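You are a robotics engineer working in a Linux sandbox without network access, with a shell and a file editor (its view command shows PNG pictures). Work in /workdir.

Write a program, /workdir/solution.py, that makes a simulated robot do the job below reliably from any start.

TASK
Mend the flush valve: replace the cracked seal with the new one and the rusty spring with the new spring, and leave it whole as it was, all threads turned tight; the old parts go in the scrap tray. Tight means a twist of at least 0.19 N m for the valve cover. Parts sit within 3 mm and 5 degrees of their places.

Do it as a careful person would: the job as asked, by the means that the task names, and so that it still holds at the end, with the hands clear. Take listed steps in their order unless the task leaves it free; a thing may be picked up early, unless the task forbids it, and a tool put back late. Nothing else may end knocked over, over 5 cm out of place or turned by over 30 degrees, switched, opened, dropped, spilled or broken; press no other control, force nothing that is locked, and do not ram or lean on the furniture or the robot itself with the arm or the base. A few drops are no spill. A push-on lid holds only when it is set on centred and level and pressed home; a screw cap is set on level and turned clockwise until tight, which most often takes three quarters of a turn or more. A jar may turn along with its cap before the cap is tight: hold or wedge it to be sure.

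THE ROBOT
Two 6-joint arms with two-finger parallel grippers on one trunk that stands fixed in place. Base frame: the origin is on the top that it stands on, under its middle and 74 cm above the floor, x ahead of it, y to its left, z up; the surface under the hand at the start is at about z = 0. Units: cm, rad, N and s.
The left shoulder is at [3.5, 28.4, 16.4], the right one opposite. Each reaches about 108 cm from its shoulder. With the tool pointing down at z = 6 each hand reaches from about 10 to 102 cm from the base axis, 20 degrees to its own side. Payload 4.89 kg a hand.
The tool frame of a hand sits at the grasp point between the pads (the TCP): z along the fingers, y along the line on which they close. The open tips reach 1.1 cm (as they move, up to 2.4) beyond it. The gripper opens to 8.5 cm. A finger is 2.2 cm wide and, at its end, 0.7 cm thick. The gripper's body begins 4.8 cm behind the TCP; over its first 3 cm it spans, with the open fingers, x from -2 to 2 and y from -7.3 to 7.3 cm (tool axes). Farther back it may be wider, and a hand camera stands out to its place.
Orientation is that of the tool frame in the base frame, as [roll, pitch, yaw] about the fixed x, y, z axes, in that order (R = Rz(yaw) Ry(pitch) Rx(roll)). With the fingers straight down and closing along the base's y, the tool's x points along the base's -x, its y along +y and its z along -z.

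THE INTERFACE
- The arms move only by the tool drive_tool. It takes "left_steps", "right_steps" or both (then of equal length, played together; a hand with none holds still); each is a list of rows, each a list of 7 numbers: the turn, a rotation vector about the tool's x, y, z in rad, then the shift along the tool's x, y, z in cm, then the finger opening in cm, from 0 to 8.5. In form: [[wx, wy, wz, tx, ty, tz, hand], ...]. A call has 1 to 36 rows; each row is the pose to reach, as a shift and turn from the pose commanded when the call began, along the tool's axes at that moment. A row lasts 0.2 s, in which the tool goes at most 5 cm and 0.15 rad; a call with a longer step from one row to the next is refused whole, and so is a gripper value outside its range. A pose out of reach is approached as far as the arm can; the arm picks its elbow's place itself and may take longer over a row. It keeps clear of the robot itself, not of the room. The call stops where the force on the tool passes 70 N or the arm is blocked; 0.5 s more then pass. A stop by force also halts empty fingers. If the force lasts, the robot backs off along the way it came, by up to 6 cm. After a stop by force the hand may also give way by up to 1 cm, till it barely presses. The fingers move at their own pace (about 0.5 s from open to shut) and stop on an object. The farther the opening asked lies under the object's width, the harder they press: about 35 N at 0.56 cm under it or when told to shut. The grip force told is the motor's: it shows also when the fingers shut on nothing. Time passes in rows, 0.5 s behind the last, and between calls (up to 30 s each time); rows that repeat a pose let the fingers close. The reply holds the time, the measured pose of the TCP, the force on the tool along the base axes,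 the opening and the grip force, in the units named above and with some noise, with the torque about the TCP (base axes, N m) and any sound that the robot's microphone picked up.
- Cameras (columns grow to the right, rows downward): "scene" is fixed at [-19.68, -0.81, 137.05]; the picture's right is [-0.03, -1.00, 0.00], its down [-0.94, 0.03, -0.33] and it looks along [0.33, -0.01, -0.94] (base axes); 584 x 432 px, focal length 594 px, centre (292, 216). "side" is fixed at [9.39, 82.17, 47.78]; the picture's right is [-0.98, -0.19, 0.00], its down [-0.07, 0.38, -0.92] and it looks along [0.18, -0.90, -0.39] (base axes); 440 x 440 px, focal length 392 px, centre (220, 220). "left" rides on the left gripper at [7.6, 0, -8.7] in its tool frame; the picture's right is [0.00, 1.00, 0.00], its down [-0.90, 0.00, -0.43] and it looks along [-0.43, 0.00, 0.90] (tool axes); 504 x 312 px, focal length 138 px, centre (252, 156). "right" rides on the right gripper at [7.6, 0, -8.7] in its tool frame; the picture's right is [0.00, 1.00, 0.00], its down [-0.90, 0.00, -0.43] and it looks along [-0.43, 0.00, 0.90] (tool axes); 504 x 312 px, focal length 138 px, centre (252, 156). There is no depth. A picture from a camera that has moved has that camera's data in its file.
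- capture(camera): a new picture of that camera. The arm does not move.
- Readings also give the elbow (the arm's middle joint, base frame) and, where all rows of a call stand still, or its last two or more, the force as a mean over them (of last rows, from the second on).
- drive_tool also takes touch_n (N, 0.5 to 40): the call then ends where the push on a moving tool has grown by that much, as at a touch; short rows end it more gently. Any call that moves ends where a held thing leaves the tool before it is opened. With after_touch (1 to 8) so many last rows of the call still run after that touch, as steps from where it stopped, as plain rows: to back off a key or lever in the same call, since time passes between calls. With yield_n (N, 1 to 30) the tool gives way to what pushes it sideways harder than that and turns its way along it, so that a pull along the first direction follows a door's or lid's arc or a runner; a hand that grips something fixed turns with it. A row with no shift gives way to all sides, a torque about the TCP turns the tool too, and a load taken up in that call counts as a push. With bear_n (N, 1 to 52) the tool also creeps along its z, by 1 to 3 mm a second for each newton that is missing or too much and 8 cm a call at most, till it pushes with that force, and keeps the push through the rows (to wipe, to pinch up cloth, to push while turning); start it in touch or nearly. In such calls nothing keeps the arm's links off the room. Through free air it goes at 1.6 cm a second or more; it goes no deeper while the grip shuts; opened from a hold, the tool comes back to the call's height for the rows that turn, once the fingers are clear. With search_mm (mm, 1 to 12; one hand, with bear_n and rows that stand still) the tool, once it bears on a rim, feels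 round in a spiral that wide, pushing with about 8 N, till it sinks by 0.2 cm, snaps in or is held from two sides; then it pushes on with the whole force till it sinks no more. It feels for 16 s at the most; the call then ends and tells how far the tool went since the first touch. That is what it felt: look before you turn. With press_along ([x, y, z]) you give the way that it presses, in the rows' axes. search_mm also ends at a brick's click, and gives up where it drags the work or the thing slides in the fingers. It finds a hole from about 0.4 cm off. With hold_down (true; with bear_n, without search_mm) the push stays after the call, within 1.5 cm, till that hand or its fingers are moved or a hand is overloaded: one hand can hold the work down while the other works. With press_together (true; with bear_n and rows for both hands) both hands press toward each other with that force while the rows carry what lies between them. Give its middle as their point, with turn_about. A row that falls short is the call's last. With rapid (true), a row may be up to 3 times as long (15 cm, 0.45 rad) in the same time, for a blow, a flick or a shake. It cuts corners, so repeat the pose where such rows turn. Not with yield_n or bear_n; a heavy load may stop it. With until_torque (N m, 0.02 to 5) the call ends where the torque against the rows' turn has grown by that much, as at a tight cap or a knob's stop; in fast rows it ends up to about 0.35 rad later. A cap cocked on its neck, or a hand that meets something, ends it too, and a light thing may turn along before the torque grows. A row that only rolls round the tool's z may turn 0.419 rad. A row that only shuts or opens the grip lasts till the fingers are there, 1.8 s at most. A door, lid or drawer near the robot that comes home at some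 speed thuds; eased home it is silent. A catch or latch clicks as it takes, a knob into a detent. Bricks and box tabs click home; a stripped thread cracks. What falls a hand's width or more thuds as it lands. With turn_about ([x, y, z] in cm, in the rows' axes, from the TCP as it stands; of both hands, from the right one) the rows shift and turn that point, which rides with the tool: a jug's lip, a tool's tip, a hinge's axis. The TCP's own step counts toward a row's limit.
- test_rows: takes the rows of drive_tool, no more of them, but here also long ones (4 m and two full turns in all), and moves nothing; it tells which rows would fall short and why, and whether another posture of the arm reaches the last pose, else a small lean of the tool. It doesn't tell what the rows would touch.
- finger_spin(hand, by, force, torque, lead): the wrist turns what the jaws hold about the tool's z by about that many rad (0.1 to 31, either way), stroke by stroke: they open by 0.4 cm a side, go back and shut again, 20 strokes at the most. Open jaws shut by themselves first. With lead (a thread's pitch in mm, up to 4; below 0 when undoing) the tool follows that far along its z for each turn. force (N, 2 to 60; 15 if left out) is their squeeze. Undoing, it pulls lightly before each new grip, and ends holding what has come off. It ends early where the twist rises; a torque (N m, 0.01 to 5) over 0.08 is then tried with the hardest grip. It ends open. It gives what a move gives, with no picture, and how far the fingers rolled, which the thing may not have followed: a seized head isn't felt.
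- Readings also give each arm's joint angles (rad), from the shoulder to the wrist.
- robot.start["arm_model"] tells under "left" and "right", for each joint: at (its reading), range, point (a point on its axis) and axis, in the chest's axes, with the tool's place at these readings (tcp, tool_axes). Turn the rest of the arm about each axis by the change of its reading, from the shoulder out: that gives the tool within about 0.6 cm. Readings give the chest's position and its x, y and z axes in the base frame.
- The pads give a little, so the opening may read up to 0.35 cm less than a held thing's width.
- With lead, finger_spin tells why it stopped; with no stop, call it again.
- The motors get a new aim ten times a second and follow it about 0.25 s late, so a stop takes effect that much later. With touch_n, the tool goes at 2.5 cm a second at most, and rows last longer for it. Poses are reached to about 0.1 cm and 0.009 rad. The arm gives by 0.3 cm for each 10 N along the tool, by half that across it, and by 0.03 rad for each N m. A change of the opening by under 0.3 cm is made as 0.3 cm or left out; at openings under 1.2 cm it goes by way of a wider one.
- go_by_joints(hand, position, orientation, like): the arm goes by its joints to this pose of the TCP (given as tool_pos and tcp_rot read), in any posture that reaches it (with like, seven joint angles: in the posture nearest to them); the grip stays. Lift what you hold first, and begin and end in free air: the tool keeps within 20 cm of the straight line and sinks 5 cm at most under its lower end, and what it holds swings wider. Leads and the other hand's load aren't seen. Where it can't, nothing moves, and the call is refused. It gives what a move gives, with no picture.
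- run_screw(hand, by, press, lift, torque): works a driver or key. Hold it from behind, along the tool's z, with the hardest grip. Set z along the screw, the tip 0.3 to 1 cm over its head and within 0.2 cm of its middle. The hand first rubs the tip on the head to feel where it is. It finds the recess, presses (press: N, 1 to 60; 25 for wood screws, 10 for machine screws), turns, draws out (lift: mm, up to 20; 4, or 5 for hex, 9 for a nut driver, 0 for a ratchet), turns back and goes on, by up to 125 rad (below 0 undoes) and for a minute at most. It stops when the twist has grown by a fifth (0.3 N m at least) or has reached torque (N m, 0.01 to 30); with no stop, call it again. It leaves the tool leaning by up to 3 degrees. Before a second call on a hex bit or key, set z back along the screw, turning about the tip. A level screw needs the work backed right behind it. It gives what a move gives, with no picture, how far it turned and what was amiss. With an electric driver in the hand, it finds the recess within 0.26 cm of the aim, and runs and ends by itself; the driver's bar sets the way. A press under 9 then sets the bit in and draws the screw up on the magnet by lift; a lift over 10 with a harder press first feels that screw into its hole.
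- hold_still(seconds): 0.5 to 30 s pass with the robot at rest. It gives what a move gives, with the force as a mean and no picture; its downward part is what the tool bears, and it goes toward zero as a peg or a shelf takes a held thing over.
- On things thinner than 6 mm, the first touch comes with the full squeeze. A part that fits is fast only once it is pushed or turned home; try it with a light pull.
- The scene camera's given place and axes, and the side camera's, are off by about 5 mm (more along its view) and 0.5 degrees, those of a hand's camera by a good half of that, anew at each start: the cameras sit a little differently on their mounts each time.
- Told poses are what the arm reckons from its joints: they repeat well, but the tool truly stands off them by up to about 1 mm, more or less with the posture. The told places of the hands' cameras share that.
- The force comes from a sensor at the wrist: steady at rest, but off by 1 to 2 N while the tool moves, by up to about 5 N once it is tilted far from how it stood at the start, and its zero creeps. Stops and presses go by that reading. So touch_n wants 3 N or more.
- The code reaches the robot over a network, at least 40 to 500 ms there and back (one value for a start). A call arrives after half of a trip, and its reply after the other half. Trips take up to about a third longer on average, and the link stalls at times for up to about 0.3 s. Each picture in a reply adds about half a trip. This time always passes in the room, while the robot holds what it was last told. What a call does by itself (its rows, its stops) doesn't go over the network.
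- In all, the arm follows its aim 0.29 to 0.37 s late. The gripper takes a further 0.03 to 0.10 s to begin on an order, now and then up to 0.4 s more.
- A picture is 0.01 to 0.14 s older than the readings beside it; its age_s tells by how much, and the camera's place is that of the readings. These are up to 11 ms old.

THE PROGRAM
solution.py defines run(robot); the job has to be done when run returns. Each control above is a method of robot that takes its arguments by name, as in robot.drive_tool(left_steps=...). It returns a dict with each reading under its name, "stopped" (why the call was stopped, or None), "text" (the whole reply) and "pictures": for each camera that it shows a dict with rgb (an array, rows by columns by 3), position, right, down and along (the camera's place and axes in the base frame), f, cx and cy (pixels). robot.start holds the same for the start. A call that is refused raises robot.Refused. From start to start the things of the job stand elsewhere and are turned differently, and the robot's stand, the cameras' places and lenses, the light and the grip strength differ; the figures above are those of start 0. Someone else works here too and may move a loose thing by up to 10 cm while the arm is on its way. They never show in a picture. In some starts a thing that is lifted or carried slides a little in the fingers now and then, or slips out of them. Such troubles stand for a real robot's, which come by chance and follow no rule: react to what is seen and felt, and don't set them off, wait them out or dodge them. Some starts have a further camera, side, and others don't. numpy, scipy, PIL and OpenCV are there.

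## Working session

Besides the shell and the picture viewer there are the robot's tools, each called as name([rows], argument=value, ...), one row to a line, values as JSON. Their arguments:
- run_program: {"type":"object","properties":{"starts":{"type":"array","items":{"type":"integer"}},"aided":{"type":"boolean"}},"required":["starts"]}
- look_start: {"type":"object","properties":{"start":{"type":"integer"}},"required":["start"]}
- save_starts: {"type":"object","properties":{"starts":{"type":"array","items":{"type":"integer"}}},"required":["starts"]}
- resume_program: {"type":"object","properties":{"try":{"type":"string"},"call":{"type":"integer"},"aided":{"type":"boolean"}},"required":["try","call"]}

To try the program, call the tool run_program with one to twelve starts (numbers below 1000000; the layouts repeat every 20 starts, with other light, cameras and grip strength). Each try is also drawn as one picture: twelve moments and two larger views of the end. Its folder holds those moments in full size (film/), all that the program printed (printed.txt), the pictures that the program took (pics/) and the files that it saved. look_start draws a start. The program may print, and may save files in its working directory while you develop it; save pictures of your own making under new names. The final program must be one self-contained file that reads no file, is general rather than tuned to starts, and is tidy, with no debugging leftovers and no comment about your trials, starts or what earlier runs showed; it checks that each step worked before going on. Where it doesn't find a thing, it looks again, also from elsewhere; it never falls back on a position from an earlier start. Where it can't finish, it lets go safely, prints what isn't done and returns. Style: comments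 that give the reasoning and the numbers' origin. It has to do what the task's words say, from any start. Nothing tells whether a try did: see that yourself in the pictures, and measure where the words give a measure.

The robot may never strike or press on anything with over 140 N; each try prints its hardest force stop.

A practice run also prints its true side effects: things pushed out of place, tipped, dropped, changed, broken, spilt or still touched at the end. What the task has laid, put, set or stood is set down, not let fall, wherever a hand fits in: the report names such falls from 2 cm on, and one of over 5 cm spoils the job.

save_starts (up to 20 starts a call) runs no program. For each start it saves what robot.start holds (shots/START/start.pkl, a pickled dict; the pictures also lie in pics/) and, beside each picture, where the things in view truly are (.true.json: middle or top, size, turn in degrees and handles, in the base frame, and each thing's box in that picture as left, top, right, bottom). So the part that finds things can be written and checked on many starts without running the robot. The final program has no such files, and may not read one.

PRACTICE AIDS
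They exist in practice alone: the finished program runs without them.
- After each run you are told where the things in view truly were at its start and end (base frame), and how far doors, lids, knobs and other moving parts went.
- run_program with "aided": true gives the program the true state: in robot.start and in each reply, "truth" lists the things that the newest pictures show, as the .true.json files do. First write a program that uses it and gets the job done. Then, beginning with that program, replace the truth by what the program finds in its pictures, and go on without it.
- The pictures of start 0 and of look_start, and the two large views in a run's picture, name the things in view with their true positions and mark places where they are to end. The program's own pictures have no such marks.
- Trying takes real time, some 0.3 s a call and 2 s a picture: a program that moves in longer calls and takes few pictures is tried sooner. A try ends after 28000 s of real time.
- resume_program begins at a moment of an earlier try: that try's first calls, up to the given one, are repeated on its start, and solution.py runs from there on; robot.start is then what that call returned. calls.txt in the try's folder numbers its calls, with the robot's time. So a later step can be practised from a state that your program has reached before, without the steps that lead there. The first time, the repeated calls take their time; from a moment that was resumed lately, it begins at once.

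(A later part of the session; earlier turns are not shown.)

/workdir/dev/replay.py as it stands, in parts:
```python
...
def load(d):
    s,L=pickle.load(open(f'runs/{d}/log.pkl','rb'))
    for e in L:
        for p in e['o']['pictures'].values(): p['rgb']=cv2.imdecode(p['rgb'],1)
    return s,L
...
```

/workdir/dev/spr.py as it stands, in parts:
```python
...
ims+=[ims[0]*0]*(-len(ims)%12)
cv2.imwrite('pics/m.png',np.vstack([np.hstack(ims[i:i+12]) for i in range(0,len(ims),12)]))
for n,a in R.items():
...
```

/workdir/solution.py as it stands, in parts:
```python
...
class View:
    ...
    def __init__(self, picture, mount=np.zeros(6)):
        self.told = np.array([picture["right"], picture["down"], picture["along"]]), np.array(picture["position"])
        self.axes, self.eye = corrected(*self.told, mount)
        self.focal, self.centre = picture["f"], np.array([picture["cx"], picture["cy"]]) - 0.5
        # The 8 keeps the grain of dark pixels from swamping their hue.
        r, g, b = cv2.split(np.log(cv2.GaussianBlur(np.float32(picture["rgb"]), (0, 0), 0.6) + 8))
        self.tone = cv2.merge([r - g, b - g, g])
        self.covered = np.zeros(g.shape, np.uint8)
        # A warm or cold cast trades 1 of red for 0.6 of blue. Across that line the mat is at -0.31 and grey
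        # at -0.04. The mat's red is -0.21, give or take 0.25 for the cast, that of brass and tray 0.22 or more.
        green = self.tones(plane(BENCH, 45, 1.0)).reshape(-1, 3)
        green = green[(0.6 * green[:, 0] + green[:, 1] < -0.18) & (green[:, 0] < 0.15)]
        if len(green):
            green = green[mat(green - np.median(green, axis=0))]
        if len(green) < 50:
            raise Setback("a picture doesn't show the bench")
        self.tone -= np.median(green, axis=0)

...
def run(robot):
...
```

run_program(starts=[4016,4017,4018,4019,4020,4021,4022,4023,4033,4035,4036,4042])

```text
start 4016: the program ran to its end; ended at 565 s after 365 calls; force stops 0; side effects: none; picture: runs/042_start4016/film.png
truly, at the start (base frame, cm): new seal middle [25.6, 21.9, 0.5], turned -78.0 degrees; new spring middle [10.5, 8.3, 1.0], turned 60.0 degrees; valve cover middle [25.7, 5.0, 11.5], turned 90.0 degrees; push button middle [25.7, 5.0, 17.6], turned 90.0 degrees; scrap top [22.2, -22.0, 0.4], turned 90.0 degrees
truly, at the end (base frame, cm): new seal middle [25.7, 5.0, 9.0], turned -64.0 degrees; new spring middle [25.7, 5.0, 13.0], turned 106.0 degrees; valve cover middle [25.7, 5.0, 11.5], turned -87.0 degrees; push button middle [25.7, 5.0, 17.6], turned 90.0 degrees; cracked seal middle [21.9, -25.4, 0.9], turned 60.0 degrees; rusty spring middle [21.8, -19.2, 1.4], turned -76.0 degrees; scrap top [22.2, -22.0, 0.4], turned 90.0 degrees
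The push button is on the bench.
The valve cover is on the bench.
The spring retainer is on the bench.
The rusty spring is in the tray.
The strainer is on the bench.
The piston is on the bench.
The cracked seal is in the tray.
The new seal is on the stem.
The piston is on the stem.
The strainer is on the stem.
The new spring is on the stem.
The spring retainer is on the stem.
The valve cover took a twist of 0.74 N m.
The valve cover is on the stem.
The push button is on the stem.
The valve is mended.

start 4017: the program ran to its end; ended at 641 s after 394 calls; force stops 0; side effects: none; picture: runs/042_start4017/film.png
truly, at the start (base frame, cm): new seal middle [18.2, -14.9, 0.5], turned 16.0 degrees; new spring middle [24.8, -10.5, 1.0], turned 25.0 degrees; valve cover middle [24.3, 0.0, 11.5], turned -90.0 degrees; push button middle [24.3, 0.0, 17.6], turned -90.0 degrees; scrap top [27.8, 27.0, 0.4], turned -90.0 degrees; leaflet middle [54.0, -12.1, 13.3], turned -87.0 degrees; scrap tray middle [27.8, 27.0, 1.5], turned -90.0 degrees
truly, at the end (base frame, cm): valve cover middle [24.3, 0.0, 11.5], turned 93.0 degrees; push button middle [24.3, 0.0, 17.6], turned -59.0 degrees; cracked seal middle [28.1, 25.5, 0.9], turned -57.0 degrees; rusty spring middle [28.2, 31.0, 1.4], turned -46.0 degrees; scrap top [27.8, 27.0, 0.4], turned -90.0 degrees
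The push button is on the bench.
The valve cover is on the bench.
The spring retainer is on the bench.
The rusty spring is in the tray.
The strainer is on the bench.
The piston is on the bench.
The cracked seal is in the tray.
The new seal is on the stem.
The piston is on the stem.
The strainer is on the stem.
The new spring is on the stem.
The spring retainer is on the stem.
The valve cover took a twist of 0.44 N m.
The valve cover is on the stem.
The push button is on the stem.
The valve is mended.

start 4018: the program ran to its end; ended at 674 s after 381 calls; force stops 0; side effects: none; picture: runs/042_start4018/film.png
truly, at the start (base frame, cm): new seal middle [25.6, -45.2, 0.5], turned -71.0 degrees; new spring middle [33.6, -19.9, 1.0], turned -167.0 degrees; valve cover middle [24.3, -15.0, 11.5], turned -90.0 degrees; push button middle [24.3, -15.0, 17.6], turned -90.0 degrees; scrap top [27.8, 12.0, 0.4], turned -90.0 degrees; leaflet middle [52.6, -21.5, 13.3], turned -106.0 degrees
truly, at the end (base frame, cm): new seal middle [24.3, -14.9, 9.0], turned 128.0 degrees; new spring middle [24.3, -15.0, 13.0], turned 58.0 degrees; valve cover middle [24.3, -15.0, 11.5], turned 89.0 degrees; push button middle [24.3, -15.0, 17.6], turned -105.0 degrees; cracked seal middle [27.7, 14.5, 0.9], turned -163.0 degrees; rusty spring middle [27.9, 7.9, 1.4], turned -164.0 degrees; scrap top [27.8, 12.0, 0.4], turned -90.0 degrees
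The push button is on the bench.
The valve cover is on the bench.
The spring retainer is on the bench.
The rusty spring is in the tray.
The strainer is on the bench.
The piston is on the bench.
The cracked seal is in the tray.
The new seal is on the stem.
The piston is on the stem.
Setback: the strainer isn't where it was.
The strainer is on the stem.
The new spring is on the stem.
The spring retainer is on the stem.
The valve cover took a twist of 0.57 N m.
The valve cover is on the stem.
The push button is on the stem.
The valve is mended.

start 4019: the program ran to its end; ended at 565 s after 375 calls; force stops 0; side effects: none; picture: runs/042_start4019/film.png
truly, at the start (base frame, cm): new seal middle [6.7, -21.4, 0.5], turned -13.0 degrees; new spring middle [15.1, -24.5, 1.0], turned 59.0 degrees; valve cover middle [19.3, -15.0, 11.5], turned -90.0 degrees; push button middle [19.3, -15.0, 17.6], turned -90.0 degrees; scrap top [22.8, 12.0, 0.4], turned -90.0 degrees; leaflet middle [51.1, -28.2, 13.3], turned -103.0 degrees
truly, at the end (base frame, cm): new seal middle [19.3, -15.0, 9.0], turned 18.0 degrees; new spring middle [19.3, -15.0, 13.0], turned 90.0 degrees; valve cover middle [19.3, -15.0, 11.5], turned 97.0 degrees; push button middle [19.3, -15.0, 17.6], turned -75.0 degrees; cracked seal middle [22.9, 14.3, 0.9], turned -164.0 degrees; rusty spring middle [23.0, 8.0, 1.4], turned -165.0 degrees; scrap top [22.8, 12.0, 0.4], turned -90.0 degrees
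The push button is on the bench.
The valve cover is on the bench.
The spring retainer is on the bench.
The rusty spring is in the tray.
The strainer is on the bench.
Setback: the piston has slipped out of the fingers.
The piston is on the bench.
The cracked seal is in the tray.
The new seal is on the stem.
The piston is on the stem.
The strainer is on the stem.
The new spring is on the stem.
The spring retainer is on the stem.
The valve cover took a twist of 0.50 N m.
The valve cover is on the stem.
The push button is on the stem.
The valve is mended.

start 4020: the program ran to its end; ended at 571 s after 370 calls; force stops 0; side effects: none; picture: runs/042_start4020/film.png
truly, at the start (base frame, cm): new seal middle [9.9, -20.9, 0.5], turned 164.0 degrees; new spring middle [16.2, -30.9, 1.0], turned -36.0 degrees; valve cover middle [19.3, 0.0, 11.5], turned -90.0 degrees; push button middle [19.3, 0.0, 17.6], turned -90.0 degrees; scrap top [22.8, 27.0, 0.4], turned -90.0 degrees; leaflet middle [44.5, -13.8, 13.3], turned -108.0 degrees
truly, at the end (base frame, cm): new seal middle [19.4, 0.0, 9.0], turned -107.0 degrees; new spring middle [19.3, 0.1, 13.0], turned -5.0 degrees; valve cover middle [19.3, 0.0, 11.5], turned 107.0 degrees; push button middle [19.3, 0.0, 17.6], turned -75.0 degrees; cracked seal middle [22.5, 28.9, 0.9], turned 136.0 degrees; rusty spring middle [22.8, 23.5, 1.4], turned -103.0 degrees; scrap top [22.8, 27.0, 0.4], turned -90.0 degrees
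The push button is on the bench.
The valve cover is on the bench.
The spring retainer is on the bench.
The rusty spring is in the tray.
The strainer is on the bench.
The piston is on the bench.
The cracked seal is in the tray.
The new seal is on the stem.
The piston is on the stem.
The strainer is on the stem.
The new spring is on the stem.
The spring retainer is on the stem.
The valve cover took a twist of 1.05 N m.
The valve cover is on the stem.
The push button is on the stem.
The valve is mended.

start 4021: the program ran to its end; ended at 566 s after 369 calls; force stops 0; side effects: none; picture: runs/042_start4021/film.png
truly, at the start (base frame, cm): new seal middle [10.0, -22.8, 0.5], turned 114.0 degrees; new spring middle [29.9, -14.7, 1.0], turned 59.0 degrees; valve cover middle [24.3, -5.0, 11.5], turned -90.0 degrees; push button middle [24.3, -5.0, 17.6], turned -90.0 degrees; scrap top [27.8, 22.0, 0.4], turned -90.0 degrees; leaflet middle [58.8, -12.0, 13.3], turned -91.0 degrees; scrap tray middle [27.8, 22.0, 1.5], turned -90.0 degrees
truly, at the end (base frame, cm): new seal middle [24.4, -5.0, 9.0], turned -126.0 degrees; new spring middle [24.3, -5.0, 13.0], turned -119.0 degrees; valve cover middle [24.3, -5.0, 11.5], turned 93.0 degrees; push button middle [24.3, -5.0, 17.6], turned -90.0 degrees; cracked seal middle [27.8, 23.0, 0.9], turned -178.0 degrees; rusty spring middle [27.8, 18.5, 1.4], turned -134.0 degrees; scrap top [27.8, 22.0, 0.4], turned -90.0 degrees
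The push button is on the bench.
The valve cover is on the bench.
The spring retainer is on the bench.
The rusty spring is in the tray.
The strainer is on the bench.
The piston is on the bench.
The cracked seal is in the tray.
The new seal is on the stem.
The piston is on the stem.
The strainer is on the stem.
The new spring is on the stem.
The spring retainer is on the stem.
The valve cover took a twist of 0.67 N m.
The valve cover is on the stem.
The push button is on the stem.
The valve is mended.

start 4022: the program ran to its end; ended at 671 s after 368 calls; force stops 0; side effects: none; picture: runs/042_start4022/film.png
truly, at the start (base frame, cm): new seal middle [34.9, -26.9, 0.5], turned 67.0 degrees; new spring middle [22.5, -40.6, 1.0], turned 78.0 degrees; valve cover middle [24.3, -15.0, 11.5], turned -90.0 degrees; push button middle [24.3, -15.0, 17.6], turned -90.0 degrees; scrap top [27.8, 12.0, 0.4], turned -90.0 degrees; leaflet middle [58.0, -16.8, 13.3], turned -82.0 degrees
truly, at the end (base frame, cm): new seal middle [24.4, -15.0, 9.0], turned -173.0 degrees; new spring middle [24.3, -14.8, 13.0], turned -176.0 degrees; valve cover middle [24.3, -15.0, 11.5], turned 93.0 degrees; push button middle [24.3, -15.0, 17.7], turned -90.0 degrees; cracked seal middle [27.7, 14.6, 0.9], turned -164.0 degrees; scrap top [27.8, 12.0, 0.4], turned -90.0 degrees
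The push button is on the bench.
The valve cover is on the bench.
The spring retainer is on the bench.
The rusty spring is in the tray.
The strainer is on the bench.
The piston is on the bench.
The cracked seal is in the tray.
The new seal is on the stem.
The piston is on the stem.
The strainer is on the stem.
The new spring is on the stem.
The spring retainer is on the stem.
The valve cover took a twist of 0.65 N m.
The valve cover is on the stem.
The push button is on the stem.
The valve is mended.

start 4023: the program ran to its end; ended at 747 s after 378 calls; force stops 0; side effects: none; picture: runs/042_start4023/film.png
truly, at the start (base frame, cm): new seal middle [22.9, -21.9, 0.5], turned -173.0 degrees; new spring middle [28.3, -28.7, 1.0], turned 44.0 degrees; valve cover middle [19.3, -10.0, 11.5], turned -90.0 degrees; push button middle [19.3, -10.0, 17.6], turned -90.0 degrees; scrap top [22.8, 17.0, 0.4], turned -90.0 degrees; leaflet middle [48.9, -9.9, 13.3], turned -84.0 degrees
truly, at the end (base frame, cm): new seal middle [19.3, -10.0, 9.0], turned 37.0 degrees; new spring middle [19.3, -10.0, 13.0], turned 148.0 degrees; valve cover middle [19.3, -10.0, 11.5], turned 96.0 degrees; push button middle [19.3, -10.0, 17.6], turned -90.0 degrees; cracked seal middle [22.8, 17.9, 0.9], turned 126.0 degrees; rusty spring middle [22.8, 13.3, 1.4], turned 180.0 degrees; scrap top [22.8, 17.0, 0.4], turned -90.0 degrees
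The push button is on the bench.
The valve cover is on the bench.
The spring retainer is on the bench.
The rusty spring is in the tray.
Setback: the strainer has slipped out of the fingers.
The strainer is on the bench.
The piston is on the bench.
The cracked seal is in the tray.
The new seal is on the stem.
The piston is on the stem.
The strainer is on the stem.
The new spring is on the stem.
The spring retainer is on the stem.
The valve cover took a twist of 0.68 N m.
The valve cover is on the stem.
The push button is on the stem.
The valve is mended.

start 4033: the program ran to its end; ended at 673 s after 393 calls; force stops 0; side effects: none; picture: runs/042_start4033/film.png
truly, at the start (base frame, cm): new seal middle [19.6, -25.0, 0.5], turned 27.0 degrees; new spring middle [26.4, -33.4, 1.0], turned 118.0 degrees; valve cover middle [19.3, -10.0, 11.5], turned -90.0 degrees; push button middle [19.3, -10.0, 17.6], turned -90.0 degrees; scrap top [22.8, 17.0, 0.4], turned -90.0 degrees; leaflet middle [51.7, -7.2, 13.3], turned -93.0 degrees
truly, at the end (base frame, cm): new seal middle [19.4, -10.0, 9.0], turned -139.0 degrees; new spring middle [19.3, -10.0, 13.0], turned -152.0 degrees; valve cover middle [19.3, -10.0, 11.5], turned 95.0 degrees; push button middle [19.3, -10.0, 17.6], turned -106.0 degrees; cracked seal middle [22.9, 17.8, 0.9], turned 134.0 degrees; rusty spring middle [22.8, 13.3, 1.4], turned 180.0 degrees; scrap top [22.8, 17.0, 0.4], turned -90.0 degrees
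The push button is on the bench.
The valve cover is on the bench.
The spring retainer is on the bench.
The rusty spring is in the tray.
The strainer is on the bench.
The piston is on the bench.
The cracked seal is in the tray.
The new seal is on the stem.
The piston is on the stem.
The strainer is on the stem.
The new spring is on the stem.
The spring retainer is on the stem.
Setback: the fingers shut to 0.0 cm, so they haven't got the valve cover.
The valve cover took a twist of 0.56 N m.
The valve cover is on the stem.
The push button is on the stem.
The valve is mended.

start 4035: the program ran to its end; ended at 811 s after 415 calls; force stops 0; side effects: none; picture: runs/042_start4035/film.png
truly, at the start (base frame, cm): new seal middle [5.0, 11.4, 0.5], turned 12.0 degrees; new spring middle [21.3, -7.3, 1.0], turned -84.0 degrees; valve cover middle [14.3, 5.0, 11.5], turned -90.0 degrees; push button middle [14.3, 5.0, 17.6], turned -90.0 degrees; scrap top [17.8, 32.0, 0.4], turned -90.0 degrees
truly, at the end (base frame, cm): new seal middle [14.3, 5.1, 9.0], turned 12.0 degrees; new spring middle [14.3, 4.9, 13.0], turned -160.0 degrees; valve cover middle [14.3, 5.0, 11.5], turned 63.0 degrees; push button middle [14.3, 5.0, 17.6], turned -120.0 degrees; cracked seal middle [17.7, 31.2, 0.9], turned -30.0 degrees; scrap top [17.8, 32.0, 0.4], turned -90.0 degrees
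The push button is on the bench.
The valve cover is on the bench.
The spring retainer is on the bench.
The rusty spring is in the tray.
The strainer is on the bench.
The piston is on the bench.
The cracked seal is in the tray.
The new seal is on the stem.
The piston is on the stem.
The strainer is on the stem.
The new spring is on the stem.
The spring retainer is on the stem.
The valve cover took a twist of 0.51 N m.
The valve cover is on the stem.
The push button is on the stem.
The valve is mended.

start 4036: the program ran to its end; ended at 563 s after 384 calls; force stops 0; side effects: none; picture: runs/042_start4036/film.png
truly, at the start (base frame, cm): new seal middle [25.6, 21.9, 0.5], turned -78.0 degrees; new spring middle [10.5, 8.3, 1.0], turned 60.0 degrees; valve cover middle [25.7, 5.0, 11.5], turned 90.0 degrees; push button middle [25.7, 5.0, 17.6], turned 90.0 degrees; scrap top [22.2, -22.0, 0.4], turned 90.0 degrees
truly, at the end (base frame, cm): new seal middle [25.7, 4.9, 9.0], turned -64.0 degrees; new spring middle [25.7, 5.0, 13.0], turned 106.0 degrees; valve cover middle [25.7, 5.0, 11.5], turned -72.0 degrees; push button middle [25.7, 5.0, 17.6], turned 90.0 degrees; cracked seal middle [21.9, -24.4, 0.9], turned 60.0 degrees; rusty spring middle [21.8, -18.9, 1.4], turned -76.0 degrees; scrap top [22.2, -22.0, 0.4], turned 90.0 degrees
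The push button is on the bench.
The valve cover is on the bench.
The spring retainer is on the bench.
The rusty spring is in the tray.
The strainer is on the bench.
The piston is on the bench.
The cracked seal is in the tray.
The new seal is on the stem.
Setback: the piston isn't where it was.
The piston is on the stem.
The strainer is on the stem.
The new spring is on the stem.
The spring retainer is on the stem.
The valve cover took a twist of 0.75 N m.
The valve cover is on the stem.
The push button is on the stem.
The valve is mended.

start 4042: the program ran to its end; ended at 649 s after 367 calls; force stops 0; side effects: none; picture: runs/042_start4042/film.png
truly, at the start (base frame, cm): new seal middle [34.9, -26.9, 0.5], turned 67.0 degrees; new spring middle [22.5, -40.6, 1.0], turned 78.0 degrees; valve cover middle [24.3, -15.0, 11.5], turned -90.0 degrees; push button middle [24.3, -15.0, 17.6], turned -90.0 degrees; scrap top [27.8, 12.0, 0.4], turned -90.0 degrees; leaflet middle [58.0, -16.8, 13.3], turned -82.0 degrees
truly, at the end (base frame, cm): new seal middle [24.4, -15.0, 9.0], turned -173.0 degrees; new spring middle [24.3, -14.9, 13.0], turned -177.0 degrees; valve cover middle [24.3, -15.0, 11.5], turned 93.0 degrees; push button middle [24.3, -15.0, 17.6], turned -105.0 degrees; cracked seal middle [27.7, 14.3, 0.9], turned -164.0 degrees; rusty spring middle [28.1, 7.9, 1.4], turned -163.0 degrees; scrap top [27.8, 12.0, 0.4], turned -90.0 degrees
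The push button is on the bench.
The valve cover is on the bench.
The spring retainer is on the bench.
The rusty spring is in the tray.
The strainer is on the bench.
The piston is on the bench.
The cracked seal is in the tray.
The new seal is on the stem.
The piston is on the stem.
The strainer is on the stem.
The new spring is on the stem.
The spring retainer is on the stem.
The valve cover took a twist of 0.52 N m.
The valve cover is on the stem.
The push button is on the stem.
The valve is mended.
```

View /workdir/runs/041_start4015/film.png

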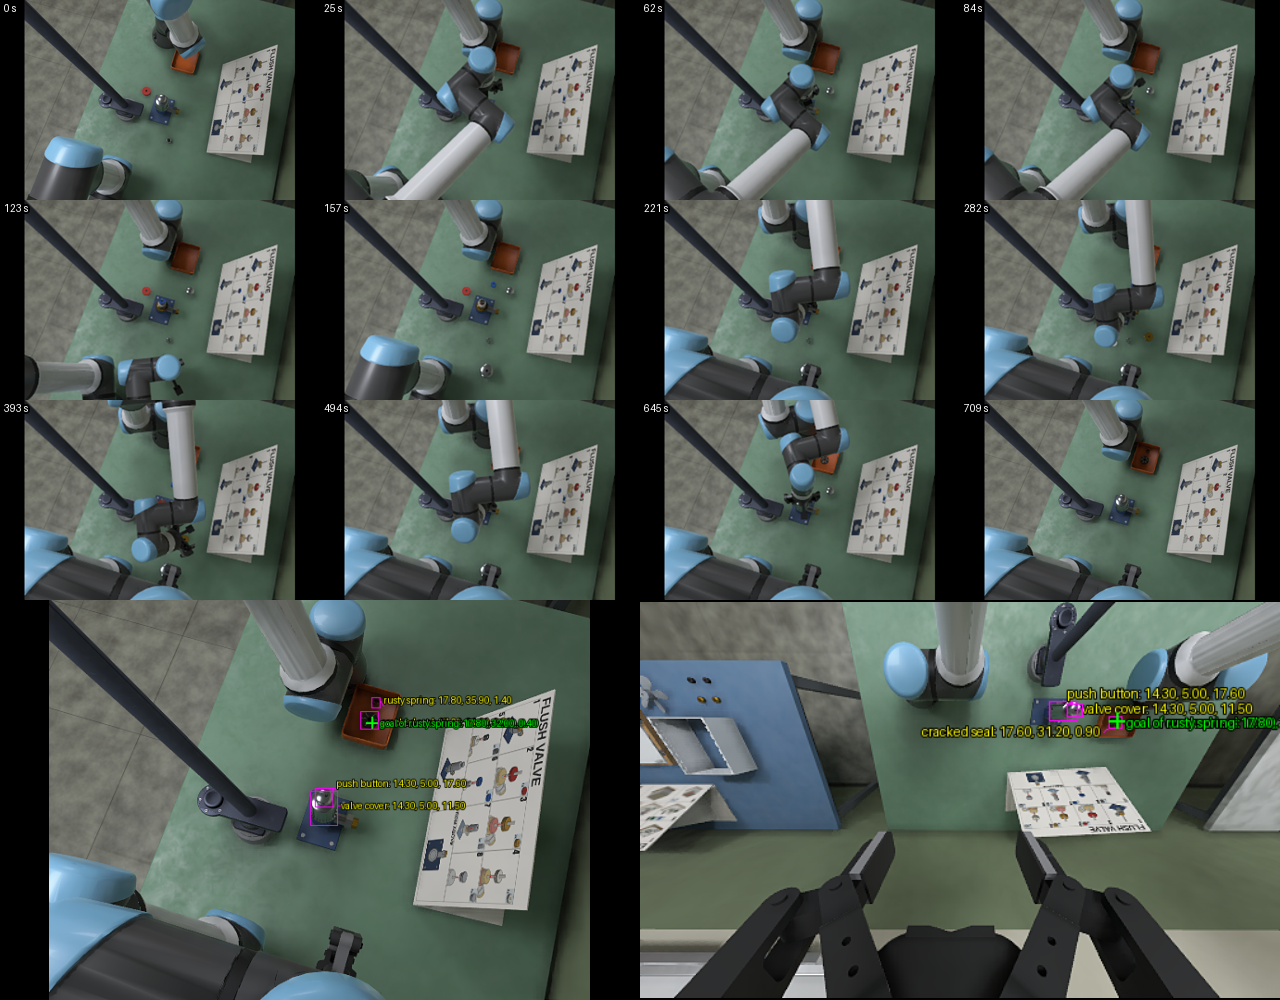

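```bash
cd /workdir && cmp solution.py dev/final_v5.py && timeout 200 python - <<'E'
import json,glob,numpy as np,cv2
def crops(run,pt,r,keep):
    out=[]
    for p in sorted(glob.glob(f'runs/{run}/pics/*.png')):
        if 'scene' in p or 'side' in p: continue
        j=json.load(open(p[:-4]+'.json')); A=np.array([j['right'],j['down'],j['along']]); d=np.array(pt)-j['position']; l=A@d
        if not keep(d,l): continue
        c=l[:2]/l[2]*j['f']+[j['cx'],j['cy']]; s=int(2*r*j['f']/l[2])
        im=cv2.resize(cv2.getRectSubPix(cv2.imread(p),(s,s),tuple(map(float,c))),(210,210),interpolation=cv2.INTER_CUBIC)
        cv2.putText(im,run[-4:]+' '+p.split('/')[-1][:3],(3,14),0,0.5,(0,255,255)); out.append(im)
    return out
k=lambda d,l:np.hypot(*d[:2])<9 and l[2]>10
a=crops('042_start4022',[27.8,12,1],10,k)[-1:]+crops('042_start4035',[17.8,32,1],10,k)[-1:]
for r in('4022','4035','4017'):
    f=sorted(glob.glob(f'runs/042_start{r}/film/*.png'))[-1]; a.append(cv2.resize(cv2.imread(f),(280,210),interpolation=cv2.INTER_AREA))
b=crops('042_start4017',[24.3,0,15],6,lambda d,l:np.hypot(*d[:2])<8.2 and -d[2]>14)[-6:]
W=1260; row=lambda x:np.pad(np.hstack(x),((0,0),(0,W-np.hstack(x).shape[1]),(0,0)))
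cv2.imwrite('pics/m.png',np.vstack([row(a),row(b)]))
E
cat runs/04[12]_*/printed.txt | grep Setback | sort | uniq -c; cat runs/04[12]_*/printed.txt | grep twist | awk '{print $8}' | sort -n | sed -n '1p;$p'; cat runs/04[12]_*/printed.txt | grep -c mended
```

```text
      1 Setback: the fingers shut to 0.0 cm, so they haven't got the valve cover.
      1 Setback: the left hand has no room to grip the new seal.
      2 Setback: the new seal isn't where it was.
      3 Setback: the new spring isn't where it was.
      2 Setback: the piston has slipped out of the fingers.
      2 Setback: the piston isn't where it was.
      2 Setback: the strainer has slipped out of the fingers.
      2 Setback: the strainer isn't where it was.
      1 Setback: the valve cover has slipped out of the fingers.
0.44
1.05
24
```

View /workdir/pics/m.png

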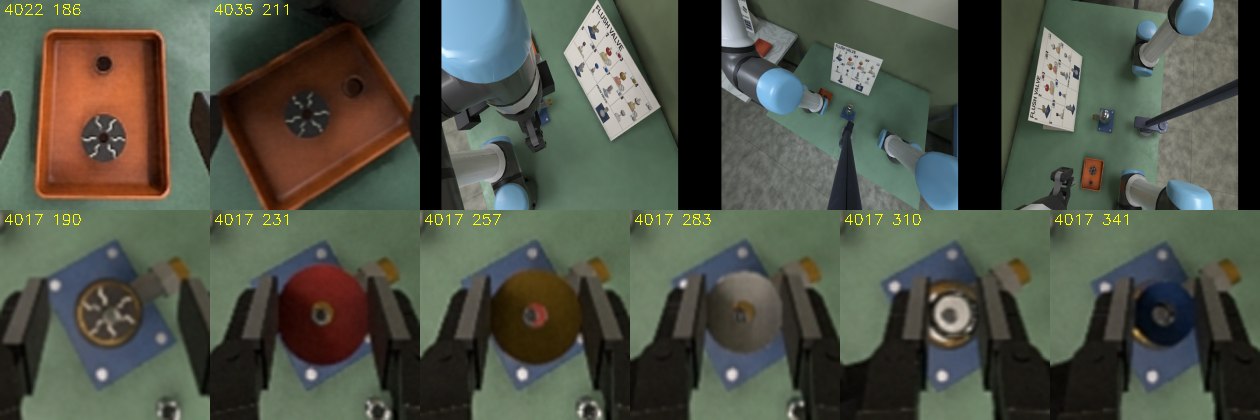

